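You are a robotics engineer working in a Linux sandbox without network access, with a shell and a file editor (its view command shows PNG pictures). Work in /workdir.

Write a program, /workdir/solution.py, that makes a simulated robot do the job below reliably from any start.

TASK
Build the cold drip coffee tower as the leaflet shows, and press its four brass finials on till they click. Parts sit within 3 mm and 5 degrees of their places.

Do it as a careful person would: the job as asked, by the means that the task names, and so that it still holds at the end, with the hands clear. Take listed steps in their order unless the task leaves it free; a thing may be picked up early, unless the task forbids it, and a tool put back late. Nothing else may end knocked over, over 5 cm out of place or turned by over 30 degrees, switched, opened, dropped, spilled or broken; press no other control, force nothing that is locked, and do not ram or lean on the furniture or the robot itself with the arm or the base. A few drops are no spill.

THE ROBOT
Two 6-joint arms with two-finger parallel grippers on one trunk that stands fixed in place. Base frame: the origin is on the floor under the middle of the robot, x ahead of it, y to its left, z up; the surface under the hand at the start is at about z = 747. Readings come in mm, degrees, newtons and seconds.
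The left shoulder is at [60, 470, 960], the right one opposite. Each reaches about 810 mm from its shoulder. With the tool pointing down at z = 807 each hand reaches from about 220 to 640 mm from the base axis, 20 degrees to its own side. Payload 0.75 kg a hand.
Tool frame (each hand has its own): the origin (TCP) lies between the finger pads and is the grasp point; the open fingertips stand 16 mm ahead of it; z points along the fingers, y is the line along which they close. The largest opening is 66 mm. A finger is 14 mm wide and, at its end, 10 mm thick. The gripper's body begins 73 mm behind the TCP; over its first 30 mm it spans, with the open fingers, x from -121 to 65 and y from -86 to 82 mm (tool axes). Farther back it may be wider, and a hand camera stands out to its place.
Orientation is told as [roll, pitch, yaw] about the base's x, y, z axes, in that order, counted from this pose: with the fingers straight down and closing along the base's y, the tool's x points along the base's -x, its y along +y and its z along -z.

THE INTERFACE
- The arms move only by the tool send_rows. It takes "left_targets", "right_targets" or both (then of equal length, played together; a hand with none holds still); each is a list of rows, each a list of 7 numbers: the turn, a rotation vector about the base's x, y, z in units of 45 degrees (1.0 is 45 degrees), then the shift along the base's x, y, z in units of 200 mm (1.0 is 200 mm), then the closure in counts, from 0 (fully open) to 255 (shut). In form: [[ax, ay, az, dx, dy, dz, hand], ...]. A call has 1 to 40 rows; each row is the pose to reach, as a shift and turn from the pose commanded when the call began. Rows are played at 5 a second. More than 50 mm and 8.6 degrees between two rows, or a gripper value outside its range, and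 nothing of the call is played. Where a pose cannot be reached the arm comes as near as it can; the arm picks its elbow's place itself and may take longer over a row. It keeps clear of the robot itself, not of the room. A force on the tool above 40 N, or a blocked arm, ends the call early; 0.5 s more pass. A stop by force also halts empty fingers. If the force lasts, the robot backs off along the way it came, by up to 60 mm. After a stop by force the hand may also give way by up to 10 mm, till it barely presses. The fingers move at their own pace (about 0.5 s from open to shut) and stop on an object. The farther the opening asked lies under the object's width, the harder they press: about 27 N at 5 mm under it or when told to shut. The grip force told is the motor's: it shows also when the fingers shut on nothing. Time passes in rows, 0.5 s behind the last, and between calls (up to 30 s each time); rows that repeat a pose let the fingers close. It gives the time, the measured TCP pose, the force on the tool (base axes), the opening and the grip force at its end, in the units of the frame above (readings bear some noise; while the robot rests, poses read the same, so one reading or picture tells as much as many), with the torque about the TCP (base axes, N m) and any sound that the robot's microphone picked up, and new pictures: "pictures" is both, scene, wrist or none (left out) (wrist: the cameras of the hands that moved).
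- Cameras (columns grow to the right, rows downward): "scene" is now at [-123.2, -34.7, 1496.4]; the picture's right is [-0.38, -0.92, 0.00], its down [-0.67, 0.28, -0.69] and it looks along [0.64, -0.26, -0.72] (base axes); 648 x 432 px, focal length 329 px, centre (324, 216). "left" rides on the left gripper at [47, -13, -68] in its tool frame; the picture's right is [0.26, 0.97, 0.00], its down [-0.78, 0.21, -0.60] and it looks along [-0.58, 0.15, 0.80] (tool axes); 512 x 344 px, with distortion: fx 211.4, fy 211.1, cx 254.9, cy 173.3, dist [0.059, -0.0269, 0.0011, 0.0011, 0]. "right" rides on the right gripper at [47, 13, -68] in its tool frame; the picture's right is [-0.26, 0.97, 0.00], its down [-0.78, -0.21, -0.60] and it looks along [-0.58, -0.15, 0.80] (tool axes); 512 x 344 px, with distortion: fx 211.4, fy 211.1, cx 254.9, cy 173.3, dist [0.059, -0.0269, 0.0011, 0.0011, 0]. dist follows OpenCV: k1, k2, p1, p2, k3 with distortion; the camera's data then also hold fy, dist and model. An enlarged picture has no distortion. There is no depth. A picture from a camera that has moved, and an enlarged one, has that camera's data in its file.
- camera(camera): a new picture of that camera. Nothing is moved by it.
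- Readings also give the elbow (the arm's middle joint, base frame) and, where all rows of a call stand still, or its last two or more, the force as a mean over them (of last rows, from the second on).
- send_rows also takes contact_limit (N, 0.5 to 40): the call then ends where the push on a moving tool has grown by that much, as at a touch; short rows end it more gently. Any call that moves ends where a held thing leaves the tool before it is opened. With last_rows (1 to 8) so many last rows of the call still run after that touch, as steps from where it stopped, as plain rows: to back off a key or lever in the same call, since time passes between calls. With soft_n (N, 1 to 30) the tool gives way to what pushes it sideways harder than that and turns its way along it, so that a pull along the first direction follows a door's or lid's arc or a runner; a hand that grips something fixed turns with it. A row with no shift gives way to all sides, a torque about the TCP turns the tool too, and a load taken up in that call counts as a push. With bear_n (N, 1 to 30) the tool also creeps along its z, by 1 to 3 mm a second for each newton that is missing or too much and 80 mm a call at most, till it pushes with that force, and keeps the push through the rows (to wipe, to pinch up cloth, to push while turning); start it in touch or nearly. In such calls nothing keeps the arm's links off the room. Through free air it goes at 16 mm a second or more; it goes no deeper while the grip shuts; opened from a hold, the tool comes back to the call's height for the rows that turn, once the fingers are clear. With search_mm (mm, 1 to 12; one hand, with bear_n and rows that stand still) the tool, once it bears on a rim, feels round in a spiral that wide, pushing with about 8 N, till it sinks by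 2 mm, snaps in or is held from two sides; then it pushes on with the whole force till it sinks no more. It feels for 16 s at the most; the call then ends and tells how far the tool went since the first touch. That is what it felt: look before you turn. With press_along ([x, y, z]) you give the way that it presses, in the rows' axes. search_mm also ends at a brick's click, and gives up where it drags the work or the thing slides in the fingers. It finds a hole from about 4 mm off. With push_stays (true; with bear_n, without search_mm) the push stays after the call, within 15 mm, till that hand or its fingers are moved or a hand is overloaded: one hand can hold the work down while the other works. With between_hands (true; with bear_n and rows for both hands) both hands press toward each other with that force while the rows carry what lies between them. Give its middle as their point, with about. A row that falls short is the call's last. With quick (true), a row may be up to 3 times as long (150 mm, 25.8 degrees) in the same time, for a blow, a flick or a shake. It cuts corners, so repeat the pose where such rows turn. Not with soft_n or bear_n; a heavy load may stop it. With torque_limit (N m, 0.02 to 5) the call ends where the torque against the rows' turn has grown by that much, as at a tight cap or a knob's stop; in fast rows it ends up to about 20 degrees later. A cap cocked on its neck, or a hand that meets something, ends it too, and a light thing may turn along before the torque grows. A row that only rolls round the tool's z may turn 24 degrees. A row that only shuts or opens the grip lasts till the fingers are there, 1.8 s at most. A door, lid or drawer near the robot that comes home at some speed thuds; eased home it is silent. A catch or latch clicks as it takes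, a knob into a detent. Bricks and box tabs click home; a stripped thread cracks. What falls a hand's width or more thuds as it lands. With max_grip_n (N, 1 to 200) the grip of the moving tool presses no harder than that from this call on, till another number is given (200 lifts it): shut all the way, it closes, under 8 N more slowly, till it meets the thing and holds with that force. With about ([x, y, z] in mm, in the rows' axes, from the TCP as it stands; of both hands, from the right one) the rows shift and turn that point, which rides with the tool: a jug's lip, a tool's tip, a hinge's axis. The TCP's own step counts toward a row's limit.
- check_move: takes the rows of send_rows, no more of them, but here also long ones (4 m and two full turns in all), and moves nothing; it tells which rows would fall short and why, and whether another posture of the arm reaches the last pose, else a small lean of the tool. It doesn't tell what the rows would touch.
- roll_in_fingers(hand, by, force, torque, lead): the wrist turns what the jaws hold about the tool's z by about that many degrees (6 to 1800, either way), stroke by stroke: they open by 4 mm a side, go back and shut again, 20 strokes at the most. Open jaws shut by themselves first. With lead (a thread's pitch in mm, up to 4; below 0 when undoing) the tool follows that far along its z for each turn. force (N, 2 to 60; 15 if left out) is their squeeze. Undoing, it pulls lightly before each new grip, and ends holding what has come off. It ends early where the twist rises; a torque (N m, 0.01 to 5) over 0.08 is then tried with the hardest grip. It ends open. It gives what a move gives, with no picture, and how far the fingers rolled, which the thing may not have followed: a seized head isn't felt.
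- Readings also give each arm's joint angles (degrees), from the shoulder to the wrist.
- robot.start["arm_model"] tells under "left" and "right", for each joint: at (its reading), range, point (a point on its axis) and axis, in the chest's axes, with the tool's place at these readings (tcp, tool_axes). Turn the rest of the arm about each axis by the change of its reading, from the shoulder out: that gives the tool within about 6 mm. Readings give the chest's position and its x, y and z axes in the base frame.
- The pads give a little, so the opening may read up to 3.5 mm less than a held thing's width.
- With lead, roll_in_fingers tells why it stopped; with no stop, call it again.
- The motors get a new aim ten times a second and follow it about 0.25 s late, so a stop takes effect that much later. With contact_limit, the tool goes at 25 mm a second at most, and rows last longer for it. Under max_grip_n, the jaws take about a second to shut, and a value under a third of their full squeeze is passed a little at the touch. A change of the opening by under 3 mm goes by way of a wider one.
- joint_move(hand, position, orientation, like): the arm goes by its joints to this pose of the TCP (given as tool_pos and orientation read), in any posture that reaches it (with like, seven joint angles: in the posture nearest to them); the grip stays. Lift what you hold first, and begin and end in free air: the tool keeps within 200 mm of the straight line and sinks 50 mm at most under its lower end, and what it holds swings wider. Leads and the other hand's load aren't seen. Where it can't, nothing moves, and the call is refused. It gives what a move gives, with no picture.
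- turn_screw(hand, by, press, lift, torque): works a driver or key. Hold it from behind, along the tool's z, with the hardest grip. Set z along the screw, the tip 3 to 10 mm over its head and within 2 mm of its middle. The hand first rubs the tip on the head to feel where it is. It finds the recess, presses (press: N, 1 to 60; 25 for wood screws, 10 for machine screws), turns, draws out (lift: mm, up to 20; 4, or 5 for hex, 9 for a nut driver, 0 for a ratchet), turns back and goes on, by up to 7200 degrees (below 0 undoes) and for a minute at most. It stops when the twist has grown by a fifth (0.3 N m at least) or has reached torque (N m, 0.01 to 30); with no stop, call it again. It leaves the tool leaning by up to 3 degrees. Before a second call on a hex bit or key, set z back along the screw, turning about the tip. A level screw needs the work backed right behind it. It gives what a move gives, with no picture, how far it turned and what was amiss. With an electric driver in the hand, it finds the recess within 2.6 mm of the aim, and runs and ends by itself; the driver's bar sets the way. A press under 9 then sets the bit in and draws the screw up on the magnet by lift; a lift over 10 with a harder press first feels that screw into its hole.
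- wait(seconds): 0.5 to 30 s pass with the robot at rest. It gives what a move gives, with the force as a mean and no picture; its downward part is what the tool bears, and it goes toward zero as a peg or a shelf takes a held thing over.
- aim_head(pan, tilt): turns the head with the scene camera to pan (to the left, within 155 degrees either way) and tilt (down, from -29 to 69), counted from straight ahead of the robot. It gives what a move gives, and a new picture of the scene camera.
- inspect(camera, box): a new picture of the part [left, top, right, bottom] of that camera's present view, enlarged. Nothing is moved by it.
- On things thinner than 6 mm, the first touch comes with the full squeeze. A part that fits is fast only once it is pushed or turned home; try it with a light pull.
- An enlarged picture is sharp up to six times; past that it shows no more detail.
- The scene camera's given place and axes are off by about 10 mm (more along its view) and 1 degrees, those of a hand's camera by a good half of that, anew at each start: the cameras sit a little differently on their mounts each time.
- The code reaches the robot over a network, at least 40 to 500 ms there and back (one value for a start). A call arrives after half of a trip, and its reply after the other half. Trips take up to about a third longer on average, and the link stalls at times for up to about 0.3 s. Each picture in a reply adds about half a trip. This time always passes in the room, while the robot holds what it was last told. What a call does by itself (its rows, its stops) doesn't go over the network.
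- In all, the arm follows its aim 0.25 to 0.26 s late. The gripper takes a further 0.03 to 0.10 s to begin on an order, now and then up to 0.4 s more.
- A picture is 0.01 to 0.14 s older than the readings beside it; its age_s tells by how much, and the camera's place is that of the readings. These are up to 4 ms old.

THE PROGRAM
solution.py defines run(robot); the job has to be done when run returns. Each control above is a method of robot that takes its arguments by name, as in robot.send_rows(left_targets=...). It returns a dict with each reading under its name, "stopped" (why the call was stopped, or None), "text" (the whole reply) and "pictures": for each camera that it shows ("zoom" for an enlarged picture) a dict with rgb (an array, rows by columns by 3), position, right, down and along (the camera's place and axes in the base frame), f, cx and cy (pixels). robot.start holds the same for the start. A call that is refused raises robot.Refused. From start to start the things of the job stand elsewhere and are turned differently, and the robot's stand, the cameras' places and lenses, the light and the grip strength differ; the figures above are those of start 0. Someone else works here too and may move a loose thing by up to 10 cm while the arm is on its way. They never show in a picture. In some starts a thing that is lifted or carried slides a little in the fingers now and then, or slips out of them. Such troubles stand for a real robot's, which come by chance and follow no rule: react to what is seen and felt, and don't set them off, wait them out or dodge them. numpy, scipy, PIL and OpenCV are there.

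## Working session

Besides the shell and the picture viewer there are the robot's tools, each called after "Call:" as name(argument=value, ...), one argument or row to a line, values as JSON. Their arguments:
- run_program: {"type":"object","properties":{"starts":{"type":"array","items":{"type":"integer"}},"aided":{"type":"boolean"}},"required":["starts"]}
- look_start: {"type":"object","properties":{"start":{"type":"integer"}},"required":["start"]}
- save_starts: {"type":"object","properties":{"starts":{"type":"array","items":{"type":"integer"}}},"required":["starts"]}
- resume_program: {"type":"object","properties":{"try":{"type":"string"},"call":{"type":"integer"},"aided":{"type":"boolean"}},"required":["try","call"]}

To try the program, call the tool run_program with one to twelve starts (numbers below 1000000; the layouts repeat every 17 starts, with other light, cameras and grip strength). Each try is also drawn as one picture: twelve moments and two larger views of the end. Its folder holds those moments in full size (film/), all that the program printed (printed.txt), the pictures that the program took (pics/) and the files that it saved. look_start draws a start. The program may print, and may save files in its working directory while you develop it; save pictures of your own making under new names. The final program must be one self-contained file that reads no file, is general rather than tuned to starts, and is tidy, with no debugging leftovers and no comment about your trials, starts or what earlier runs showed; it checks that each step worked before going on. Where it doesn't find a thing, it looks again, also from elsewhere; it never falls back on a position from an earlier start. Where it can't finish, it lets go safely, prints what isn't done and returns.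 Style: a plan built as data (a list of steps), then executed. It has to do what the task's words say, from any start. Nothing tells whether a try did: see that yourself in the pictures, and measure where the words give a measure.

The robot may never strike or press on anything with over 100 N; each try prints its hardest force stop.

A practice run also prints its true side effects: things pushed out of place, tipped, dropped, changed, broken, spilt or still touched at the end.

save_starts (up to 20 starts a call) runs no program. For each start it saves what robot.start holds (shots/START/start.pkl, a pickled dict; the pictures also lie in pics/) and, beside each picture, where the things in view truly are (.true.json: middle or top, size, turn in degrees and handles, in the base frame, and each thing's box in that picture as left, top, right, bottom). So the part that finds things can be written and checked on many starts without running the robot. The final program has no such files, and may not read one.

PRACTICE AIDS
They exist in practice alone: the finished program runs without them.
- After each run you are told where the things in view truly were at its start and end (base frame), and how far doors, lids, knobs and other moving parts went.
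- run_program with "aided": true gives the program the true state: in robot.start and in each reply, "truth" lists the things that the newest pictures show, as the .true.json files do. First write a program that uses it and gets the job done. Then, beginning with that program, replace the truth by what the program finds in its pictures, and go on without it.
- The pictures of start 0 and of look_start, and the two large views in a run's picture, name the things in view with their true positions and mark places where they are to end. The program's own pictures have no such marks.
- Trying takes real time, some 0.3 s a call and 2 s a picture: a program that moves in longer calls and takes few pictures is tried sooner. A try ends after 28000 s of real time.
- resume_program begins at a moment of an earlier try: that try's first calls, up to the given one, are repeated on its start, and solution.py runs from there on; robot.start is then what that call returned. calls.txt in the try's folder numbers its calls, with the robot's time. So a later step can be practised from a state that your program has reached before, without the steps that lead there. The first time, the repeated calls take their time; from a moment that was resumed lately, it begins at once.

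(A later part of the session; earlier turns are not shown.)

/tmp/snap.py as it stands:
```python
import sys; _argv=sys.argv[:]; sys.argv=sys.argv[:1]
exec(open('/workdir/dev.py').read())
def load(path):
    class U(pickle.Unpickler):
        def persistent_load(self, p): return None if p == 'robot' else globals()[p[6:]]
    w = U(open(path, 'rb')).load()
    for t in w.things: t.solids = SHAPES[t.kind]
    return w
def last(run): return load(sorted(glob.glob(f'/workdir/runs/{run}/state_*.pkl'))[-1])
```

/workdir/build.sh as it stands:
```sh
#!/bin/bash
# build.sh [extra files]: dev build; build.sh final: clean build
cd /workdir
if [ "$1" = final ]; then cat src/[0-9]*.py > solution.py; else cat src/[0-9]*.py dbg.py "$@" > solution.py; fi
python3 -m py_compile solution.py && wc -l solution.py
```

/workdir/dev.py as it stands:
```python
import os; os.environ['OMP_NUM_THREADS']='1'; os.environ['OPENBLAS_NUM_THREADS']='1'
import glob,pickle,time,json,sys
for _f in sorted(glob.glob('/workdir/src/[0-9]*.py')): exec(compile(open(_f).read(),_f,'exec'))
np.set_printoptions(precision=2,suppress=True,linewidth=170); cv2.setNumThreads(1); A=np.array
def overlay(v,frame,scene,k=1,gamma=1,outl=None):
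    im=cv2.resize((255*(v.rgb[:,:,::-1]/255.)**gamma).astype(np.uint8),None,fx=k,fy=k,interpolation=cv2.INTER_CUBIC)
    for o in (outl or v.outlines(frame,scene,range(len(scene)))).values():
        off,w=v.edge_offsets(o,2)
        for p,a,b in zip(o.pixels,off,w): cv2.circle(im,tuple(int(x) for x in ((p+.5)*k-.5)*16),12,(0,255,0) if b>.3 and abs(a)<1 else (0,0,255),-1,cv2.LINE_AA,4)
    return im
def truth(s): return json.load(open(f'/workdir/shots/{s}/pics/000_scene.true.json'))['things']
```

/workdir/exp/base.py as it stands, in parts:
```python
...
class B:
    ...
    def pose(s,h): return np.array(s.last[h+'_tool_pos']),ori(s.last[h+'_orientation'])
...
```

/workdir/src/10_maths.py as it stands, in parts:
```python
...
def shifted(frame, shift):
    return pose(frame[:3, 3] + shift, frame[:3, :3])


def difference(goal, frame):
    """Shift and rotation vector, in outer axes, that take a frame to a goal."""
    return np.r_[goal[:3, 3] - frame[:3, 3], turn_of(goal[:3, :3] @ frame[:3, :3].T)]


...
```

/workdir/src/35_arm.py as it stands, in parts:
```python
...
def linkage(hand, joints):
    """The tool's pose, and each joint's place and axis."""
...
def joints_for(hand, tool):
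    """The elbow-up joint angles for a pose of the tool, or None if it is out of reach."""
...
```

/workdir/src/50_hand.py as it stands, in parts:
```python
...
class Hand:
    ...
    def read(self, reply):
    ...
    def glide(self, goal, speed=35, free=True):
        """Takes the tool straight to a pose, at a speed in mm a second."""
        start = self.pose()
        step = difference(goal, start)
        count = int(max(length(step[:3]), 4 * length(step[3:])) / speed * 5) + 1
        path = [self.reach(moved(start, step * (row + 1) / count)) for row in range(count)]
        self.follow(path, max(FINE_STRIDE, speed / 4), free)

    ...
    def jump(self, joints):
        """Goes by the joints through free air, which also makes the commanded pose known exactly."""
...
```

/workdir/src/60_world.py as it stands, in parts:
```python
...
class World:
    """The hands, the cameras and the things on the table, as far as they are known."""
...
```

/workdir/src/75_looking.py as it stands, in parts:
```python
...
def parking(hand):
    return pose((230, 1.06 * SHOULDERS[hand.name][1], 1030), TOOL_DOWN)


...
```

```bash
cd /workdir; grep -n -E "^>> |!!" runs/023_start113/log.txt | tail -40; ls runs/023_start113
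```

```text
662:>> pick short pillar right tilt 10 h 44 jaw 33 cost 2.1 at [ 549.8 -193.8  756.7] (cpu 239)
675:>> place short pillar seat [417.1 -31.4 883.1] (cpu 240)
704:>> bring upper plate (cpu 248)
707:>> pick plate left tilt 20 h -3 jaw 58 cost 2.4 at [397.1 257.9 761.3] (cpu 248)
724:>> place plate seat [476.6   2.1 949. ] (cpu 249)
751:>> bring finials (cpu 257)
752:>> pick finial left tilt 41 h 3 jaw 33.4 cost 3.7 at [358.1 392.5 747. ] (cpu 260)
768:>> place finial seat [510.9 -56.9 958.5] (cpu 260)
795:>> bring finials (cpu 264)
796:>> pick finial left tilt 41 h 3 jaw 33.4 cost 3.3 at [291.8 228.  747.1] (cpu 267)
811:!! Setback in pick the fingers missed the right place on the finial
812:!! Setback in bring the fingers missed the right place on the finial
815:>> bring finials (cpu 268)
816:>> pick finial left tilt 41 h 3 jaw 33.4 cost 3.4 at [292.1 228.  747.1] (cpu 271)
840:!! Setback in pick the fingers missed the right place on the finial
841:!! Setback in bring the fingers missed the right place on the finial
844:>> bring finials (cpu 271)
845:>> pick finial left tilt 41 h 3 jaw 33.4 cost 3.4 at [292.  228.  746.9] (cpu 273)
869:!! Setback in pick the fingers missed the right place on the finial
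870:!! Setback in bring the fingers missed the right place on the finial
873:>> bring finials (cpu 274)
874:>> pick finial left tilt 41 h 3 jaw 33.4 cost 3.4 at [292.1 227.9 746.9] (cpu 277)
898:!! Setback in pick the fingers missed the right place on the finial
899:!! Setback in bring the fingers missed the right place on the finial
902:>> bring finials (cpu 278)
903:>> pick finial left tilt 41 h 3 jaw 33.4 cost 3.5 at [292.1 227.9 746.8] (cpu 280)
927:!! Setback in pick the fingers missed the right place on the finial
928:!! Setback in bring the fingers missed the right place on the finial
931:>> bring finials (cpu 281)
932:>> pick finial left tilt 41 h 3 jaw 33.4 cost 3.5 at [292.1 228.  746.8] (cpu 283)
956:!! Setback in pick the fingers missed the right place on the finial
957:!! Setback in bring the fingers missed the right place on the finial
960:>> bring finials (cpu 283)
961:>> pick finial left tilt 41 h 3 jaw 33.4 cost 3.5 at [292.1 227.9 746.7] (cpu 285)
985:!! Setback in pick the fingers missed the right place on the finial
986:!! Setback in bring the fingers missed the right place on the finial
989:>> bring finials (cpu 286)
990:>> pick finial left tilt 41 h 3 jaw 33.4 cost 3.5 at [292.2 227.9 746.7] (cpu 288)
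1014:!! Setback in pick the fingers missed the right place on the finial
1015:!! Setback in bring the fingers missed the right place on the finial
calls.txt
film.png
log.txt
moves.pkl
ov
printed.txt
solution.py
state_0053.pkl
state_0068.pkl
state_0069.pkl
state_0112.pkl
state_0125.pkl
state_0126.pkl
state_0161.pkl
state_0200.pkl
state_0243.pkl
state_0279.pkl
state_0298.pkl
state_0299.pkl
state_0334.pkl
state_0377.pkl
state_0418.pkl
state_0461.pkl
state_0501.pkl
state_0524.pkl
state_0565.pkl
state_0601.pkl
state_0641.pkl
state_0679.pkl
state_0695.pkl
state_0720.pkl
state_0745.pkl
state_0770.pkl
state_0795.pkl
state_0820.pkl
state_0845.pkl
state_0874.pkl
```

```bash
cd /workdir; sed -n 796,842p runs/023_start113/log.txt | cut -c1-220; echo; sed -n 677,730p runs/023_start114/log.txt | cut -c1-220
```

```text
>> pick finial left tilt 41 h 3 jaw 33.4 cost 3.3 at [291.8 228.  747.1] (cpu 267)
#680 t1180 send l x3 p[ 510.2  -53.7 1014.4] F[-3.8  4.8  0.8] g33.2 0.0  
#681 t1188 send l x31 p[288.5 229.6 813.6] F[ 2.  -1.1  4.1] g33.2 0.0  
  [682] left f211: finia 0.55/1.1/0.1 finia 0.77/0.2/0.0 finia 0.77/0.5/0.0
#683 t1190 send l x9 p[288.5 231.  787.8] F[-2.3  0.5  5.3] g33.2 0.1  
  [684] left f211: finia 0.70/0.5/0.0
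#685 t1192 send l x6 p[289.1 229.1 782.1] F[-1.7  4.8  6.6] g33.2 0.0  
  [686] left f211: finia 0.82/0.3/0.0
#687 t1193 send l x6 p[289.2 228.4 782.3] F[-2.2  4.2  5.4] g33.2 0.1  
#688 t1195 send l x7 p[290.7 226.7 783.5] F[-1.4  1.7  5.9] g33.2 0.0  
#689 t1197 send l x8 p[290.7 226.5 783.6] F[-2.7  5.1  4.3] g33.2 0.1  
#690 t1199 send l x8 p[290.7 225.1 782.8] F[-1.1 -0.3  4.6] g33.2 0.1  
#691 t1201 send l x6 p[290.9 223.9 790.8] F[ 0.7 -0.9 -6.3] g33.2 0.0  
#692 t1204 send l x8 p[291.4 223.6 791.6] F[-1.  -2.  -7.3] g0.0 18.1  
#693 t1205 send l x3 p[291.5 223.2 791.9] F[ 0.4 -2.  -8.1] g32.8 0.1  
!! Setback in pick the fingers missed the right place on the finial
!! Setback in bring the fingers missed the right place on the finial
#694 t1208 wait  
#695 t1211 send l x12 p[294.8 220.1 852.7] F[-0.4 -0.1 -6.4] g32.8 0.0  
>> bring finials (cpu 268)
>> pick finial left tilt 41 h 3 jaw 33.4 cost 3.4 at [292.1 228.  747.1] (cpu 271)
#696 t1214 send l x3 p[294.8 219.1 853.7] F[ 0.8 -2.2 -5.6] g32.8 0.1  
#697 t1216 send l x7 p[289.5 229.2 826.7] F[ 3.1 -2.3  4.3] g32.8 0.0  
  [698] left f211: finia 0.60/0.8/0.1 finia 0.78/0.1/0.0 finia 0.77/0.8/0.0
#699 t1219 send l x12 p[289.6 231.5 801.7] F[ 2.1 -1.7  5.4] g32.8 0.0  
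#700 t1221 send l x7 p[288.2 226.8 802.8] F[0.1 0.6 4.6] g32.8 0.1  
#701 t1224 send l x8 p[290.  227.3 805. ] F[ 1.1 -2.9  4. ] g32.8 0.2  
#702 t1226 send l x9 p[289.6 226.7 804.2] F[-2.4  4.   4.9] g32.8 0.0  
#703 t1228 send l x8 p[290.  225.6 804.3] F[-2.6  6.7  3.8] g32.8 0.1  
  [704] left f211: finia 0.75/0.8/0.0
#705 t1230 send l x8 p[290.2 225.4 803.4] F[-2.1  2.1  6. ] g32.8 0.1  
#706 t1233 send l x8 p[290.  225.5 802.5] F[-0.2  2.6  4.8] g32.8 0.1  
#707 t1235 send l x8 p[289.9 225.1 802.7] F[1.  2.4 5.1] g32.8 0.0  
#708 t1237 send l x8 p[289.1 226.4 801.5] F[-2.1  5.9  4.3] g32.8 0.0  
#709 t1239 send l x6 p[289.3 226.9 802.2] F[ 2.5 -1.8  2.6] g32.8 0.0  
#710 t1241 send l x9 p[289.5 224.3 787. ] F[-2.1  2.8  5.7] g32.8 0.1  
  [711] left f211: finia 0.75/0.9/0.0
#712 t1244 send l x9 p[290.6 224.5 782.8] F[-2.9  3.3  5.7] g32.8 0.0  
#713 t1246 send l x8 p[290.5 223.5 783.5] F[-0.5  4.   6. ] g32.8 0.2  
#714 t1248 send l x8 p[291.2 222.1 785.2] F[-1.1  1.9  3.2] g32.8 0.1  
#715 t1250 send l x8 p[290.7 222.6 784.2] F[-0.9  0.3  5.9] g32.8 0.2  
#716 t1252 send l x6 p[291.8 219.5 795.5] F[ 1.2 -1.7 -8.3] g32.8 0.0  
#717 t1254 send l x8 p[291.1 219.1 795.3] F[-0.5  0.7 -8.7] g0.1 17.6  
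#718 t1256 send l x3 p[291.2 218.8 795.7] F[ 1.4 -0.5 -5.8] g32.7 0.1  
!! Setback in pick the fingers missed the right place on the finial
!! Setback in bring the fingers missed the right place on the finial
#719 t1258 wait  

>> pick finial left tilt 41 h 3 jaw 33.4 cost 3.6 at [285.8 304.  747. ] (cpu 201)
#580 t1169 send l x3 p[425.1  50.  997.5] F[-1.6  0.7  1.4] g33.2 0.1  
#581 t1175 send l x25 p[283.7 304.7 814.6] F[ 0.4 -3.1  6.4] g33.2 0.0  
  [582] left f211: finia 0.73/1.6/0.2 finia 0.62/1.1/0.1 finia 0.78/0.5/0.0
#583 t1177 send l x9 p[283.6 306.5 801.1] F[-2.8  2.9  6. ] g33.2 0.0  
#584 t1178 send l x7 p[283.5 306.1 801.2] F[-0.5  2.  -1.2] g33.2 0.0  
#585 t1181 send l x7 p[282.9 305.4 802.6] F[-1.2  0.4  6.9] g33.2 0.0  
#586 t1182 send l x7 p[281.3 305.8 804.3] F[-1.   2.8  3. ] g33.2 0.1  
#587 t1185 send l x8 p[284.9 304.2 805.8] F[-0.5 -1.   6.7] g33.2 0.0  
  [588] left f211: finia 0.65/1.0/0.0
#589 t1188 send l x8 p[284.1 303.3 806.3] F[1.1 0.1 7.8] g33.2 0.1  
#590 t1190 send l x8 p[283.7 303.4 806. ] F[-1.3 -0.1  6.9] g33.2 0.0  
#591 t1193 send l x8 p[284.2 302.7 806.7] F[ 1.3 -2.2  7.5] g33.2 0.0  
#592 t1195 send l x8 p[284.  302.1 811.3] F[ 1.4 -1.8  7.1] g33.2 0.1  
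#593 t1198 send l x10 p[284.9 302.1 811.3] F[ 2.6 -1.1  6.8] g33.2 0.1  
#594 t1200 send l x11 p[286.2 301.3 800.2] F[-1.5  3.7  7.8] g33.2 0.1  
  [595] left f211: finia 0.66/0.7/0.0
#596 t1203 send l x13 p[287.3 297.3 799.2] F[-1.2  1.3  7.5] g33.2 0.0  
#597 t1207 send l x13 p[289.1 295.9 801.1] F[ 1.5 -3.   7.3] g33.2 0.0  
#598 t1210 send l x14 p[286.1 297.5 802.7] F[ 1.3 -2.9  5.9] g33.2 0.1  
#599 t1214 send l x15 p[285.  296.6 802.2] F[ 3.5 -1.2  6.6] g33.2 0.0  
#600 t1216 send l x8 p[286.9 292.8 829.4] F[ -0.3   0.4 -11. ] g33.2 0.0  
#601 t1219 send l x8 p[287.4 292.4 830.2] F[ 0.1 -0.1 -7.8] g0.0 24.6  
#602 t1220 send l x3 p[287.9 292.5 830.5] F[ 1.2 -1.  -7.6] g32.6 0.0  
!! Setback in pick the fingers missed the right place on the finial
!! Setback in bring the fingers missed the right place on the finial
#603 t1223 wait  
>> bring finials (cpu 202)
>> pick finial left tilt 41 h 3 jaw 33.4 cost 3.8 at [285.8 303.9 746.6] (cpu 205)
#604 t1228 send l x3 p[288.2 291.4 831.5] F[ 1.6 -0.4 -4.6] g32.6 0.0  
#605 t1230 send l x6 p[287.  300.5 843.1] F[ 3.2 -2.3  1.8] g32.6 0.1  
  [606] left f211: finia 0.73/0.7/0.1 finia 0.70/1.0/0.0 finia 0.76/0.3/0.0
#607 t1235 send l x18 p[283.6 299.7 822. ] F[ 1.5 -1.5  7.3] g32.6 0.0  
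#608 t1239 send l x14 p[283.8 301.  822.4] F[ 2.3 -0.6  7.8] g32.6 0.1  
#609 t1243 send l x14 p[280.8 300.9 821. ] F[-0.1 -2.4  6.4] g32.6 0.0  
#610 t1246 send l x13 p[282.4 301.3 820.9] F[ 1.2 -0.4  7.5] g32.6 0.1  
#611 t1250 send l x13 p[279.9 301.1 821. ] F[ 0.2 -2.6  2.2] g32.6 0.0  
  [612] left f211: finia 0.73/0.8/0.0
#613 t1254 send l x13 p[283.1 300.9 821.9] F[ 1.8 -1.7  7.9] g32.6 0.0  
#614 t1257 send l x14 p[280.3 300.3 821.2] F[ 0.  -1.   1.7] g32.6 0.0  
#615 t1261 send l x13 p[281.2 302.  822. ] F[ 0.8 -1.9  7.6] g32.6 0.1  
#616 t1264 send l x13 p[281.6 299.5 821.9] F[ 0.7 -0.9  6.5] g32.6 0.0  
#617 t1268 send l x14 p[281.3 302.4 820.6] F[2.4 0.6 5.3] g32.6 0.1  
#618 t1272 send l x14 p[283.1 298.  806.1] F[-2.6  0.4  2.8] g32.6 0.0  
  [619] left f211: finia 0.69/0.7/0.0
#620 t1276 send l x16 p[287.6 295.8 802.8] F[ 3.1 -0.2  7.1] g32.6 0.0  
#621 t1280 send l x15 p[285.9 296.9 802.7] F[ 1.5 -1.9  6.8] g32.6 0.0  
#622 t1283 send l x14 p[283.2 299.8 808.4] F[ 1.4 -2.3  6.8] g32.6 0.1  
#623 t1287 send l x17 p[288.1 294.6 809.8] F[ 0.4 -2.1  6.7] g32.6 0.1  
#624 t1290 send l x9 p[287.7 289.3 844.4] F[  0.2  -0.1 -10.8] g32.6 0.0  
#625 t1293 send l x8 p[287.6 287.8 845.1] F[-0.1 -2.3 -5.3] g0.1 25.3  
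#626 t1295 send l x3 p[288.5 287.2 846.4] F[ 2.8 -2.7 -3.9] g33.1 0.1  
!! Setback in pick the fingers missed the right place on the finial
!! Setback in bring the fingers missed the right place on the finial
```

```bash
cd /workdir; cat > /tmp/m.py <<'E'
exec(open('/tmp/snap.py').read())
D=pickle.load(open(f'/workdir/runs/{_argv[1]}/moves.pkl','rb'))
for d in D:
    if int(_argv[2])<=d['n']<=int(_argv[3]):
        print(d['n'],d['hand'][0],'cmd',d['cs'][-1].round(1),'q',d['q'].round(1),'diff',(d['q']-d['cs'][-1]).round(1),'T',d['T'])
E
python3 /tmp/m.py 023_start113 680 693; python3 /tmp/m.py 023_start114 580 602; sed -n '/^680/,/^693/p' runs/023_start113/calls.txt | cut -c1-200
```

```text
681 l cmd [-58.5   9.4 151.5 -45.5 -26.2  23.6] q [-58.1   9.4 151.3 -45.  -25.8  23.5] diff [ 0.3 -0.  -0.2  0.5  0.5 -0.1] T [0.07, 0.23, 0.0]
683 l cmd [-57.8  16.3 151.3 -35.7 -31.5  12.8] q [-57.7  16.4 151.4 -35.6 -30.9  12.8] diff [0.1 0.  0.1 0.1 0.6 0. ] T [0.11, 0.26, 0.03]
685 l cmd [-58.2  20.9 150.  -32.7 -34.6   9.1] q [-57.9  18.3 151.  -34.2 -32.5  10.8] diff [ 0.3 -2.6  1.  -1.5  2.1  1.7] T [0.11, 0.2, 0.01]
687 l cmd [-58.2  22.3 149.7 -31.6 -35.7   7.9] q [-57.9  18.3 150.8 -34.4 -32.4  11.1] diff [ 0.3 -4.   1.1 -2.7  3.3  3.2] T [0.08, 0.26, 0.06]
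688 l cmd [-58.3  22.4 149.6 -31.5 -35.8   7.7] q [-57.9  18.4 150.7 -33.7 -33.1  10.4] diff [ 0.4 -4.   1.1 -2.2  2.8  2.6] T [0.09, 0.25, 0.05]
689 l cmd [-58.3  22.6 149.6 -31.3 -36.    7.6] q [-57.9  18.3 150.6 -34.  -32.7  10.8] diff [ 0.4 -4.3  1.  -2.7  3.3  3.2] T [-0.12, -0.22, -0.05]
690 l cmd [-58.3  22.8 149.5 -31.2 -36.1   7.4] q [-57.9  18.7 150.5 -33.3 -33.1  10.2] diff [ 0.4 -4.2  1.  -2.1  3.   2.7] T [0.06, 0.1, 0.08]
691 l cmd [-58.2  19.  149.8 -32.6 -34.2   9.3] q [-57.6  16.3 150.5 -34.4 -30.7  12.3] diff [ 0.5 -2.7  0.7 -1.9  3.5  2.9] T [0.1, 0.25, -0.09]
581 l cmd [-43.9   3.5 164.4 -13.9 -30.5   7.4] q [-43.9   3.3 164.2 -13.7 -30.1   7.1] diff [ 0.  -0.2 -0.2  0.2  0.4 -0.2] T [0.16, 0.28, 0.06]
583 l cmd [-44.6  14.3 164.1  -9.7 -41.    1.8] q [-43.9   8.8 164.3 -11.4 -35.4   4.8] diff [ 0.7 -5.5  0.2 -1.7  5.6  2.9] T [0.07, 0.08, 0.02]
584 l cmd [-44.7  14.5 164.2  -9.4 -41.3   1.7] q [-44.    8.8 164.3 -11.5 -35.3   4.8] diff [ 0.7 -5.7  0.1 -2.   6.   3.1] T [-0.13, -0.25, -0.01]
585 l cmd [-44.8  14.6 164.2  -9.3 -41.4   1.6] q [-44.2   8.  164.2 -11.7 -34.4   5.1] diff [ 0.7 -6.6  0.  -2.4  7.   3.5] T [0.16, 0.26, 0.06]
586 l cmd [-44.9  14.8 164.1  -9.2 -41.4   1.5] q [-44.6   6.7 164.2 -13.3 -32.5   6.6] diff [ 0.3 -8.1  0.  -4.1  8.9  5.1] T [0.19, 0.31, -0.06]
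587 l cmd [-44.5  14.8 164.1  -9.2 -41.3   1.4] q [-43.8   6.8 163.8 -11.9 -32.8   5.4] diff [ 0.7 -8.  -0.3 -2.7  8.5  4. ] T [0.15, 0.27, -0.02]
589 l cmd [-45.   15.2 164.1  -9.1 -41.6   1.3] q [-44.5   7.1 163.8 -12.7 -33.2   6. ] diff [ 0.5 -8.1 -0.3 -3.6  8.3  4.8] T [0.19, 0.29, -0.02]
590 l cmd [-44.7  15.1 164.2  -9.  -41.7   1.1] q [-44.4   7.1 163.8 -12.4 -33.    5.4] diff [ 0.3 -8.1 -0.3 -3.5  8.7  4.3] T [0.18, 0.27, 0.02]
591 l cmd [-44.8  15.1 164.2  -8.8 -41.8   1. ] q [-44.2   7.  163.9 -11.8 -33.4   5.4] diff [ 0.5 -8.1 -0.4 -2.9  8.4  4.4] T [0.2, 0.25, -0.02]
592 l cmd [-45.   15.1 164.3  -8.7 -42.    0.8] q [-44.3   5.2 163.9 -12.3 -31.7   6.2] diff [ 0.7 -9.9 -0.4 -3.6 10.2  5.3] T [0.17, 0.25, 0.04]
593 l cmd [-45.   15.1 164.3  -8.7 -41.9   0.8] q [-44.    5.4 163.8 -11.9 -31.9   6.3] diff [ 0.9 -9.7 -0.5 -3.2 10.   5.4] T [0.18, 0.25, 0.06]
594 l cmd [-45.1  21.8 163.   -7.2 -47.8  -1.2] q [-44.   10.1 163.5 -10.1 -36.3   4. ] diff [  1.1 -11.7   0.5  -2.9  11.5   5.1] T [0.18, 0.21, 0.02]
596 l cmd [-45.1  23.4 162.6  -6.8 -49.1  -1.6] q [-44.2  10.7 162.8  -9.6 -36.3   3.7] diff [  1.  -12.7   0.2  -2.7  12.8   5.3] T [0.19, 0.28, -0.02]
597 l cmd [-45.2  23.1 162.6  -7.2 -48.   -1.2] q [-44.1  10.  162.4  -9.8 -35.2   4. ] diff [  1.2 -13.   -0.3  -2.6  12.8   5.2] T [0.2, 0.26, 0.06]
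598 l cmd [-45.2  23.4 163.4  -6.8 -49.1  -1.5] q [-44.    9.  162.9  -9.6 -34.3   4.5] diff [  1.2 -14.5  -0.5  -2.8  14.8   6. ] T [0.16, 0.28, 0.02]
599 l cmd [-45.3  23.4 163.4  -6.8 -49.1  -1.5] q [-44.8   9.4 163.1 -10.5 -35.3   4.7] diff [  0.5 -14.   -0.3  -3.7  13.7   6.2] T [0.22, 0.27, -0.06]
600 l cmd [-45.6   9.7 163.3  -9.2 -36.7   3.4] q [-44.6  -1.2 162.  -15.6 -23.6  12.1] diff [  0.9 -10.9  -1.3  -6.4  13.2   8.7] T [-0.13, -0.26, -0.03]
680 1179.9 s send_rows
681 1187.7 s send_rows
682 1187.8 s camera
683 1190.3 s send_rows
684 1190.4 s camera
685 1191.5 s send_rows
686 1191.6 s camera
687 1192.8 s send_rows
688 1194.8 s send_rows
689 1197.0 s send_rows
690 1199.2 s send_rows
691 1201.0 s send_rows
692 1203.7 s send_rows
693 1205.0 s send_rows
```

```bash
cd /workdir; cat > /tmp/x1.py <<'E'

def run(robot):
    w = World(robot); out = open('out.txt', 'w')
    for hand in w.hands.values():
        hand.glide(shifted(hand.pose(), Z * max(10, 1010 - hand.pose()[2, 3])), 150, False)
        hand.jump(joints_for(hand.name, parking(hand)))
    hand = w.hands['left']
    for q in ([-58.3,22.8,149.5,-31.2,-36.1,7.4], [-45.3,23.4,163.4,-6.8,-49.1,-1.5], [-44.6,14.3,164.1,-9.7,-41,1.8], [-44,14,164,0,-30,0], [-44,30,130,0,-45,0], [-44,20,130,0,-60,0], [0,23,163,0,-49,0], [-44,23,163,0,-20,0], [-44,23,163,0,20,0]):
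        goal = linkage('left', np.array(q, float))[0]
        st = difference(goal, hand.command)
        r = robot.check_move(left_targets=[[*(st[3:] / 45).tolist(), *(st[:3] / 200).tolist(), 0]])
        print(q, goal[:3, 3].round(), {k: v for k, v in r.items()}, file=out)
    print(robot.start['arm_model'], file=out)
E
./build.sh /tmp/x1.py
```

```text
1877 solution.py
```

Call:
run_program(
  starts=[113],
)

```text
start 113: the program ran to its end; ended at 7 s after 13 calls; force stops 0; side effects: none; picture: runs/024_start113/film.png
truly, at the start (base frame, mm): tower base middle [474.0, 4.0, 765.0], turned -105.0 degrees; long pillar middle [606.0, -140.0, 823.0], turned -90.0 degrees; short pillar middle [554.0, -140.0, 799.0], turned -90.0 degrees; long pillar middle [606.0, -190.0, 823.0], turned -90.0 degrees; short pillar middle [554.0, -190.0, 799.0], turned -90.0 degrees; long pillar middle [606.0, -240.0, 823.0], turned -90.0 degrees; short pillar middle [554.0, -240.0, 799.0], turned -90.0 degrees; long pillar middle [606.0, -290.0, 823.0], turned -90.0 degrees; short pillar middle [554.0, -290.0, 799.0], turned -90.0 degrees; square wooden plate middle [394.0, 259.0, 766.0], turned -103.0 degrees; square wooden plate middle [550.0, 223.0, 766.0], turned -103.0 degrees; small glass carafe middle [421.0, -426.0, 779.0], turned 6.0 degrees; coffee chamber middle [700.0, -171.0, 784.0], turned -93.0 degrees; white filter middle [335.0, -115.0, 770.0], turned -124.0 degrees; blue water jar middle [460.0, -246.0, 819.0], turned -91.0 degrees; wooden jar lid middle [655.0, -387.0, 760.0], turned -10.0 degrees
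truly, at the end (base frame, mm): tower base middle [474.0, 4.0, 765.0], turned -105.0 degrees; long pillar middle [606.0, -140.0, 823.0], turned -90.0 degrees; short pillar middle [554.0, -140.0, 799.0], turned -90.0 degrees; long pillar middle [606.0, -190.0, 823.0], turned -90.0 degrees; short pillar middle [554.0, -190.0, 799.0], turned -90.0 degrees; long pillar middle [606.0, -240.0, 823.0], turned -90.0 degrees; short pillar middle [554.0, -240.0, 799.0], turned -90.0 degrees; long pillar middle [606.0, -290.0, 823.0], turned -90.0 degrees; short pillar middle [554.0, -290.0, 799.0], turned -90.0 degrees; square wooden plate middle [394.0, 259.0, 766.0], turned -103.0 degrees; square wooden plate middle [550.0, 223.0, 766.0], turned -103.0 degrees; small glass carafe middle [421.0, -426.0, 779.0], turned 6.0 degrees; coffee chamber middle [700.0, -171.0, 784.0], turned -93.0 degrees; white filter middle [335.0, -115.0, 770.0], turned -124.0 degrees; blue water jar middle [460.0, -246.0, 819.0], turned -91.0 degrees; wooden jar lid middle [655.0, -387.0, 760.0], turned -10.0 degrees
```

```bash
cd /workdir; cut -c1-900 runs/024_start113/out.txt
```

```text
[-58.3, 22.8, 149.5, -31.2, -36.1, 7.4] [287. 219. 770.] {'stopped': None, 'text': "left hand would fall short: row 1 (row 1: the arm would meet the robot's body; short by 19.0 mm and 3.0 degrees; no clear posture reaches the last pose from here; it does with the tool turned by [-9.0, 6.0, -10.0] degrees about the base axes)", 'left hand would fall short': "row 1 (row 1: the arm would meet the robot's body; short by 19.0 mm and 3.0 degrees; no clear posture reaches the last pose from here; it does with the tool turned by [-9.0, 6.0, -10.0] degrees about the base axes)", 'pictures': {}}
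[-45.3, 23.4, 163.4, -6.8, -49.1, -1.5] [264. 290. 766.] {'stopped': None, 'text': "left hand would fall short: row 1 (row 1: the arm would meet the robot's body; short by 58.0 mm and 9.0 degrees; no clear posture reaches the last pose from here; it does with the tool turned by [0.0, 26.0, -14.0] degrees about the base axes)", 'left hand would fall short': "row 1 (row 1: the arm would meet the robot's body; short by 58.0 mm and 9.0 degrees; no clear posture reaches the last pose from here; it does with the tool turned by [0.0, 26.0, -14.0] degrees about the base axes)", 'pictures': {}}
[-44.6, 14.3, 164.1, -9.7, -41, 1.8] [270. 294. 789.] {'stopped': None, 'text': "left hand would fall short: row 1 (row 1: the arm can't take that pose from this posture; short by 79.0 mm and 14.0 degrees; no clear posture reaches the last pose from here; it does with the tool turned by [-9.0, 7.0, -10.0] degrees about the base axes)", 'left hand would fall short': "row 1 (row 1: the arm can't take that pose from this posture; short by 79.0 mm and 14.0 degrees; no clear posture reaches the last pose from here; it does with the tool turned by [-9.0, 7.0, -10.0] degrees about the base axes)", 'pictures': {}}
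[-44, 14, 164, 0, -30, 0] [237. 299. 768.] {'stopped': None, 'text': "left hand would fall short: row 1 (row 1: the arm can't take that pose from this posture; short by 67.0 mm and 11.0 degrees; no clear posture reaches the last pose from here; it does with the tool turned by [2.0, 28.0, -11.0] degrees about the base axes)", 'left hand would fall short': "row 1 (row 1: the arm can't take that pose from this posture; short by 67.0 mm and 11.0 degrees; no clear posture reaches the last pose from here; it does with the tool turned by [2.0, 28.0, -11.0] degrees about the base axes)", 'pictures': {}}
[-44, 30, 130, 0, -45, 0] [409. 133. 824.] {'stopped': None, 'text': "left hand would fall short: row 1 (row 1: the arm can't take that pose from this posture; short by 168.0 mm and 28.0 degrees; another posture of the arm reaches the last pose)", 'left hand would fall short': "row 1 (row 1: the arm can't take that pose from this posture; short by 168.0 mm and 28.0 degrees; another posture of the arm reaches the last pose)", 'pictures': {}}
[-44, 20, 130, 0, -60, 0] [426. 117. 962.] {'stopped': None, 'text': "left hand would fall short: row 1 (row 1: the arm can't take that pose from this posture; short by 173.0 mm and 38.0 degrees; another posture of the arm reaches the last pose)", 'left hand would fall short': "row 1 (row 1: the arm can't take that pose from this posture; short by 173.0 mm and 38.0 degrees; another posture of the arm reaches the last pose)", 'pictures': {}}
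[0, 23, 163, 0, -49, 0] [337. 470. 768.] {'stopped': None, 'text': "left hand would fall short: row 1 (row 1: the arm can't take that pose from this posture; short by 82.0 mm and 12.0 degrees; another posture of the arm reaches the last pose)", 'left hand would fall short': "row 1 (row 1: the arm can't take that pose from this posture; short by 82.0 mm and 12.0 degrees; another posture of the arm reaches the last pose)", 'pictures': {}}
[-44, 23, 163, 0, -20, 0] [196. 339. 721.] {'stopped': None, 'text': "left hand would fall short: row 1 (row 1: the arm would meet the robot's body; short by 139.0 mm and 18.0 degrees; no clear posture reaches the last pose from here)", 'left hand would fall short': "row 1 (row 1: the arm would meet the robot's body; short by 139.0 mm and 18.0 degrees; no clear posture reaches the last pose from here)", 'pictures': {}}
[-44, 23, 163, 0, 20, 0] [ 98. 433. 735.] {'stopped': None, 'text': "left hand would fall short: row 1 (row 1: the arm would meet the robot's body; short by 200.0 mm and 30.0 degrees; no clear posture reaches the last pose from here)", 'left hand would fall short': "row 1 (row 1: the arm would meet the robot's body; short by 200.0 mm and 30.0 degrees; no clear posture reaches the last pose from here)", 'pictures': {}}
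{'left': {'at': [53.54, 24.8, 0.0, 64.47, -0.02, 91.56, 53.43], 'range': [[-175.0, 175.0], [-104.0, 70.0], [0.0, 0.0], [2.0, 178.0], [-175.0, 175.0], [-105.0, 126.0], [-175.0, 175.0]], 'point': [[60.0, 470.0, -48.0], [60.0, 470.0, 0.0], [60.0, 470.0, 0.0], [166.9, 325.3, 247.4], [285.7, 164.5, 249.9], [345.1, 84.0, 251.2], [344.3, 85.3, 146.5]], 'axis': [[0.0, 0.0, -1.0], [0.8043, 0.5942, 0.0], [0.0, 0.0, 0.0], [0.8043, 0.5942, 0.0], [-0.5942, 0.8042, -0.0128], [0.8043, 0.5942, 0.0003], [0.0083, -0.0118, 0.9999]], 'slides': [False, False, False, False, False, False, False], 'tcp': [343.6, 86.4, 51.5], 'tool_axes': [[-1.0, 0.0012, 0.0075], [0.0013, 0.9999, 0.0118], [-0.0075, 0.0118, -0.9999]]}, 'right': {'at': [19.95, 5.48, 0.0, 86.65, 0.03, 88.45, 19.81], 'range': [[-175.0, 175.0], [-104.0, 70.0], [0.0, 0.0], [2.0, 178.0], [-175.0, 175.0], [-105.0, 126.0], [-175.0, 175.0]], 'point': [[60
```

```bash
cd /workdir; ls runs/024_start113 runs/024_start113/film; python3 -c "
import cv2; im=cv2.imread('runs/023_start114/film.png'); print(im.shape)"
```

```text
runs/024_start113:
calls.txt
film
film.png
log.txt
out.txt
ov
pics
printed.txt
solution.py

runs/024_start113/film:
00_0s.png
01_0s.png
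02_0s.png
03_7s.png
04_7s.png
05_7s.png
06_7s.png
07_7s.png
08_7s.png
09_7s.png
10_7s.png
11_7s.png
(1000, 1280, 3)
```

View /workdir/runs/023_start114/film.png

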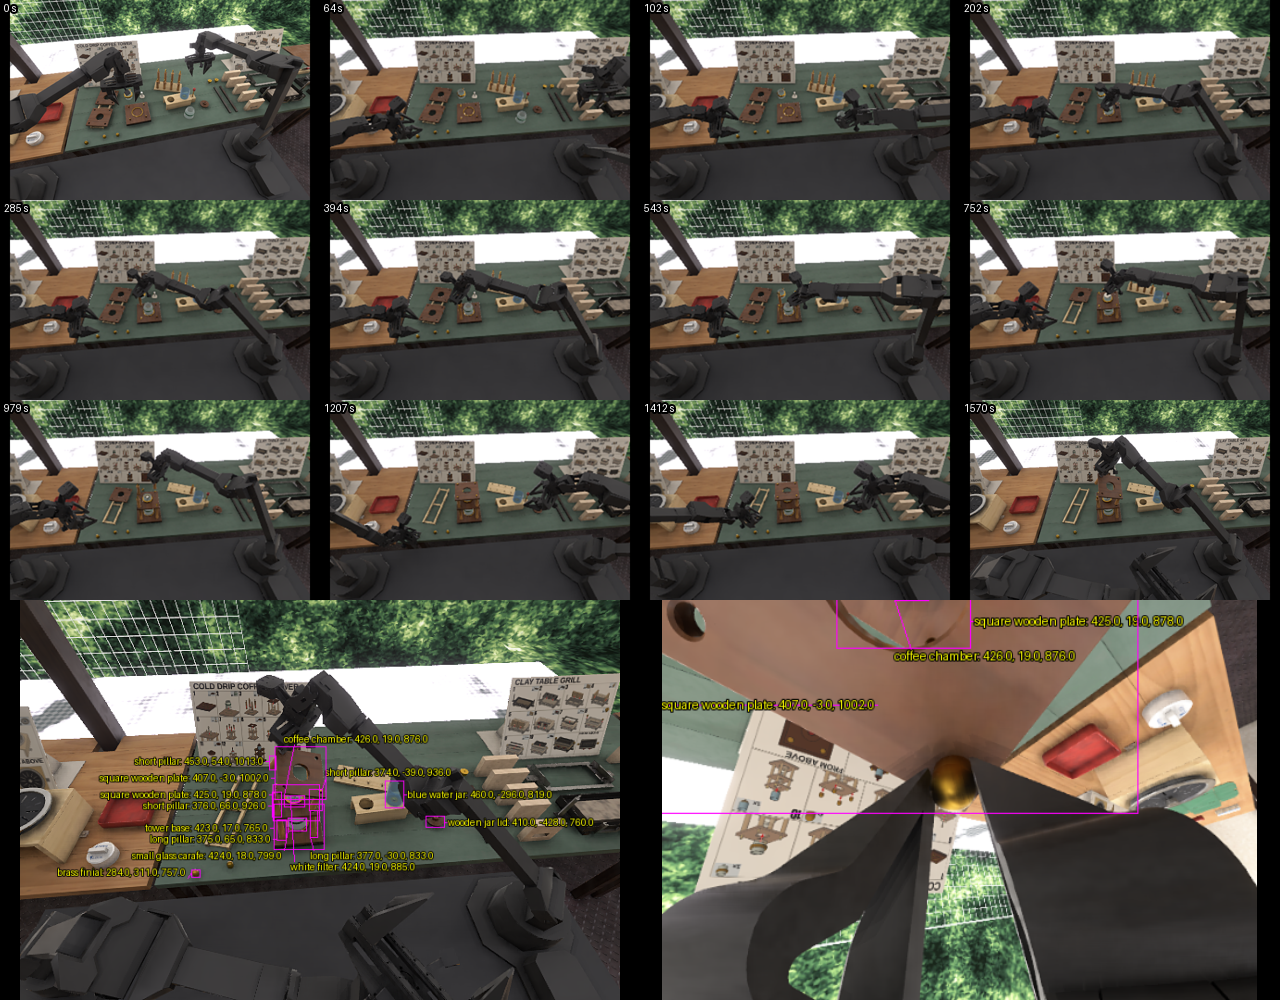

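```bash
cd /workdir; sed -n 760,860p runs/023_start114/log.txt | cut -c1-200; python3 /tmp/m.py 023_start114 650 720 | cut -c1-150 | grep " l "
```

```text
>> bring finials (cpu 209)
>> pick finial left tilt 41 h 3 jaw 33.4 cost 3.9 at [302.6 209.1 747. ] (cpu 213)
#652 t1383 send l x3 p[284.9 292.2 845.5] F[ 0.6 -3.8 -5.8] g33.0 0.1  
#653 t1389 send l x24 p[301.2 206.5 850.4] F[0.3 1.3 4.2] g33.0 0.0  
  [654] left f211: finia 0.77/0.6/0.0
!! Setback in pick the finial is not where it was
!! Setback in bring the finial is not where it was
#656 t1393 wait  
>> find_again finial (cpu 214)
  search left 0.69[299. 138.] 0.54[302. 210.] 0.03[382.  81.] 0.02[290. 152.] 0.02[377. 280.]
  search left 0.59[300. 136.] 0.31[299. 138.] 0.08[299. 206.] 0.01[305. 208.]
>> bring finials (cpu 223)
#658 t1409 send l x14 p[299.3 176.9 941.9] F[-8.1 -7.6 -9.9] g33.0 0.1  
#659 t1412 send l x24 p[314.2 158.7 907.9] F[-4.   5.5  1. ] g33.0 0.0  
!! Setback in bring something is in the way of the left arm
#660 t1414 wait  
>> bring finials (cpu 227)
#661 t1419 send l x35 p[315.5 157.5 907.7] F[-4.7  4.1  2.3] g33.0 0.1  
#662 t1420 send l x29 p[316.3 156.2 905.5] F[-4.8  4.9  2.4] g33.0 0.1  
!! Setback in bring something is in the way of the left arm
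#663 t1423 wait  
>> bring finials (cpu 230)
#664 t1435 send l x35 p[ 257.4  237.2 1075.6] F[-4.4 -7.6 -5.8] g33.0 0.2  
#665 t1436 send l x3 p[ 257.3  237.  1076.4] F[-5.5 -7.6 -5. ] g66.0 0.1  
>> pick finial right tilt 35 h 3 jaw 33.4 cost 3.7 at [298.8 137.3 747.1] (cpu 234)
#666 t1438 send r x3 p[ 243.1 -243.8 1072.3] F[ 0.8 -1.3  0.7] g32.8 0.1  
#667 t1444 send r x23 p[295.  134.7 810.4] F[0.5 2.5 3.6] g32.8 0.1  
  [657] left f211: finia 0.76/0.3/0.0
  [668] right f211: base 0.59/0.2/0.2 long 0.65/0.3/0.1 long 0.49/0.7/0.1 finia 0.82/1.0/0.1 finia 0.67/0.4/0.0 finia 0.78/0.5/0.0 finia 0.77/1.0/0.0
#669 t1447 send r x8 p[295.8 133.  786. ] F[1.4 4.3 2.8] g32.8 0.1  
#670 t1449 send r x5 p[296.8 133.8 786.3] F[1.5 3.8 0.6] g32.8 0.0  
  [671] right f211: finia 0.81/0.5/0.0
#672 t1452 send r x7 p[295.9 134.6 771.3] F[ -4.4 -16.4   3.1] g32.8 0.1  
  [673] right f211: finia 0.71/0.4/0.0
#674 t1454 send r x4 p[296.  134.5 767.1] F[ -4.7 -16.8   3.9] g32.8 0.0  
#675 t1456 send r x4 p[297.6 133.7 767.8] F[ 1.8  2.  -0.4] g32.8 0.1  
#676 t1458 send r x4 p[296.  133.9 766.9] F[-1.8 -4.6  0.8] g32.8 0.2  
#677 t1459 send r x4 p[296.  133.8 766.8] F[ 1.5  4.5 -1.3] g32.8 0.0  
#678 t1462 send r x8 p[296.2 133.2 766.7] F[ 0.9  1.8 -0.5] g16.7 29.0  
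#679 t1466 send r x14 p[295.5 134.6 829. ] F[ 1.8  6.1 -6.4] g16.7 28.8  
  [680] right f211: finia 0.48/3.1/0.8
>> place finial seat [471.1  56.8 959.1] (cpu 235)
#681 t1474 send r x34 p[ 467.6   49.4 1004.5] F[16.3 19.6  3.9] g16.7 29.2  
  [682] left f1015: plate 0.38/2.8/0.4 short 0.52/0.4/0.0 short 0.56/0.5/0.0 short 0.53/0.4/0.1 finia 0.46/0.8/4.7
  [683] scene f1860: plate 0.45/0.2/0.1 short 0.49/0.0/0.0 short 0.57/0.1/0.0
  [684] right f211: plate 0.74/1.0/0.1 short 0.63/0.3/0.0 finia 0.41/0.6/1.1
  == held finial q0.46 part-seat [ 0.6 -2.4 26. ] lean 3.3 corr [ 2.4  1.1  0.2  2.2 -2.1  0. ]
#685 t1480 send r x9 p[468.6  51.2 995.8] F[-14.4 -16.5  -6.1] g16.7 28.7  
#686 t1482 send r x4 p[468.4  52.5 994.3] F[-12.7 -15.7  -4.9] g16.7 28.8  
  [687] left f1108: plate 0.35/0.2/0.1 short 0.53/0.1/0.0 short 0.59/0.1/0.0 short 0.50/0.1/0.0 finia 0.59/0.6/1.0
  [688] scene f1860: plate 0.45/0.1/0.0 short 0.47/0.0/0.0 short 0.56/0.0/0.0
  [689] right f211: plate 0.68/0.4/0.1 short 0.49/0.1/0.0 finia 0.38/0.1/0.2
  == held finial q0.59 part-seat [ 0.3 -0.5 15.6] lean 1.2 corr [ 2.3  0.9  0.2  1.5 -1.3  0. ]
#690 t1486 send r x6 p[467.2  51.9 987.6] F[17.9 22.5  3.6] g16.6 28.6  ['heard: snap']
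#691 t1488 send r x4 p[467.   51.3 989. ] F[-2.9 -3.  -6.4] g16.6 28.1  
#692 t1490 send r x4 p[467.7  52.  990.1] F[ 9.1 11.  -0.5] g16.6 28.4  
#693 t1491 send r x4 p[467.9  51.7 989.7] F[17.9 21.2  3.4] g16.6 28.5  
#694 t1493 send r x4 p[467.6  51.8 989.1] F[-3.4 -3.6 -6.2] g16.6 28.7  
  [695] left f1143: plate 0.02/0.0/0.0 short 0.40/0.7/0.1 short 0.33/1.5/0.1 short 0.34/0.4/0.1 finia 0.59/1.2/1.2
  [696] scene f1860: plate 0.31/0.5/0.0 short 0.43/0.2/0.0 short 0.43/0.1/0.0
  [697] right f211: plate 0.03/0.0/0.0 finia 0.38/0.4/0.1
  == held finial q0.59 part-seat [-0.8 -1.   9.6] lean 0.9 corr [ 3.1  1.3 -0.3  2.  -2.2 -0. ]
#698 t1497 send r x4 p[467.6  51.3 983.1] F[-1.9 -2.  -5.1] g16.6 28.6  
#699 t1500 send r x7 p[466.7  50.7 996.7] F[-14.9 -19.1  -7.3] g16.4 28.0  
#700 t1501 send r x4 p[468.5  52.2 996.1] F[-15.5 -18.3  -6.1] g16.3 28.4  
#701 t1503 send r x4 p[468.7  53.2 996.5] F[1.1 1.6 2. ] g16.3 28.0  
  [702] left f1094: plate 0.01/0.0/0.0 short 0.02/0.0/0.0 short 0.03/0.0/0.0 short 0.24/0.0/0.0 finia 0.50/0.6/0.9
  [703] scene f1860: plate 0.17/0.0/0.0 short 0.34/0.1/0.0 short 0.38/0.1/0.0
  [704] right f211: plate 0.02/0.0/0.0 short 0.01/0.0/0.0 finia 0.36/0.2/0.2
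  == held finial q0.50 part-seat [-0.4 -0.3 16.8] lean 1.3 corr [ 2.9  1.3 -0.3  2.8 -2.9  0. ]
#705 t1507 send r x4 p[468.9  54.2 996.2] F[-13.1 -16.4  -3.1] g16.3 27.8  
#706 t1509 send r x4 p[470.   55.7 996.3] F[ 9.1 12.5 11.5] g16.3 28.0  
#707 t1511 send r x5 p[469.   54.  996.3] F[-12.9 -14.4  -1.1] g16.3 27.9  
#708 t1512 send r x4 p[469.8  55.  996.1] F[ 9.  11.4 10.3] g16.3 27.5  
#709 t1514 send r x4 p[468.1  52.4 996.2] F[-10.2 -12.7  -1.4] g16.2 28.0  
  [710] left f1086: plate 0.01/0.0/0.0 short 0.10/0.0/0.0 short 0.07/0.0/0.0 short 0.23/0.0/0.0 finia 0.49/0.2/2.4
  [711] scene f1860: plate 0.22/0.0/0.0 short 0.35/0.6/0.1 short 0.40/1.2/0.2
  [712] right f211: plate 0.01/0.0/0.0 short 0.02/0.0/0.0 finia 0.37/0.4/0.2
  == held finial q0.49 part-seat [-0.8 -0.7 16.7] lean 2.5 corr [ 2.9  1.3  0.1  4.4 -4.9  0.1]
#713 t1518 send r x5 p[467.7  52.6 996. ] F[12.6 15.7 11.2] g16.2 27.3  
#714 t1520 send r x4 p[467.8  52.3 996.3] F[-12.6 -15.5  -4.7] g16.2 27.6  
!! Setback in place the right arm can't reach that far
#715 t1523 wait  
#716 t1527 send r x14 p[ 456.5   35.7 1036.7] F[ 3.4  4.6 -4.3] g16.3 27.6  
>> place finial seat [472.   57.9 959. ] (cpu 242)
!! Setback in place the finial lies badly in the fingers
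#717 t1530 wait  
>> place finial seat [298.8 137.3 747.1] (cpu 242)
#718 t1534 send l x40 p[ 291.7  182.8 1218. ] F[-1.3  2.2 -0.4] g66.0 0.2  
#719 t1543 send l x40 p[ 340.4  -68.3 1379.8] F[-8.5 12.6 -4.2] g66.0 0.1  
#720 t1544 send l x11 p[ 340.3  -68.4 1379.8] F[-6.3  9.6 -3. ] g66.0 0.0  
!! Setback in place something is in the way of the left arm
!! Setback in bring something is in the way of the left arm
#721 t1547 wait  
#722 t1549 send r x38 p[ 438.7   23.3 1030.2] F[16.7 20.1  6.3] g16.3 27.3  
#723 t1550 send r x40 p[ 439.5   27.8 1058.2] F[-4.4 -4.4 -2.2] g16.1 27.6  
#724 t1552 send r x3 p[ 440.    27.8 1059. ] F[-2.3 -3.1 -0.6] g16.1 27.6  
#725 t1554 send l x40 p[ 340.4  -68.8 1379.8] F[-8.9 12.8 -5.6] g66.0 0.1  
#726 t1557 send l x20 p[  27.6   81.1 1186.8] F[ 5.   4.8 -0.5] g66.0 0.1  ['the right forearm leant on something, up to 9 N']
#727 t1559 send l x40 p[  15.9   53.9 1197.5] F[3.5 6.6 0.7] g66.0 0.0  
#728 t1565 send l x27 p[ -63.  -115.1 1270.5] F[ 4.5 17.6 -0.9] g66.0 0.1  
653 l cmd [-54.7  11.8 150.2 -16.9 -24.3  11.5] q [-53.1   2.  147.4 -32.  -13.1  30.7] diff [  1.6  -9.8  -2.8 -15.1  11.2  19.2] T [0.14, 0.28, -0.0
658 l cmd [-52.8 -40.7 130.6   1.4  46.5  -1.4] q [ -52.7  -12.1  139.1 -170.6   -9.5  175.7] diff [   0.1   28.6    8.6 -172.   -56.1  177.1] T [0.73
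659 l cmd [ -53.9  -12.4  139.6 -169.3  -10.7  174.4] q [ -52.3   -2.6  137.8 -153.1   -1.   156.7] diff [  1.6   9.9  -1.8  16.2   9.7 -17.7] T [0.13
661 l cmd [-52.8 -40.7 130.6   1.   46.5  -1. ] q [ -52.3   -2.3  137.5 -151.1   -1.   155. ] diff [   0.5   38.4    6.9 -152.1  -47.5  156. ] T [0.18
662 l cmd [ -53.4   -2.7  137.9 -150.    -2.2  153.9] q [ -52.3   -1.6  137.1 -149.8   -0.9  153.8] diff [ 1.1  1.  -0.8  0.1  1.2 -0.1] T [0.06, 0.02
664 l cmd [-52.8 -40.7 130.6   1.   46.5  -1. ] q [ -53.   -38.3  130.8 -172.6  -43.9  176.2] diff [  -0.2    2.3    0.3 -173.6  -90.5  177.2] T [1.04
718 l cmd [  8.5 -35.3 127.5   1.   87.5   8.4] q [-53.  -37.6 130.3 -13.1  -3.2  15.7] diff [-61.6  -2.3   2.8 -14.2 -90.8   7.3] T [-0.05, 0.01, -0.
720 l cmd [-54.  -37.5 130.7 -12.   -4.3  14.5] q [-51.   45.4  23.   54.4 -61.1 -24.9] diff [   3.    82.9 -107.6   66.4  -56.8  -39.4] T [-0.03, -0.
```

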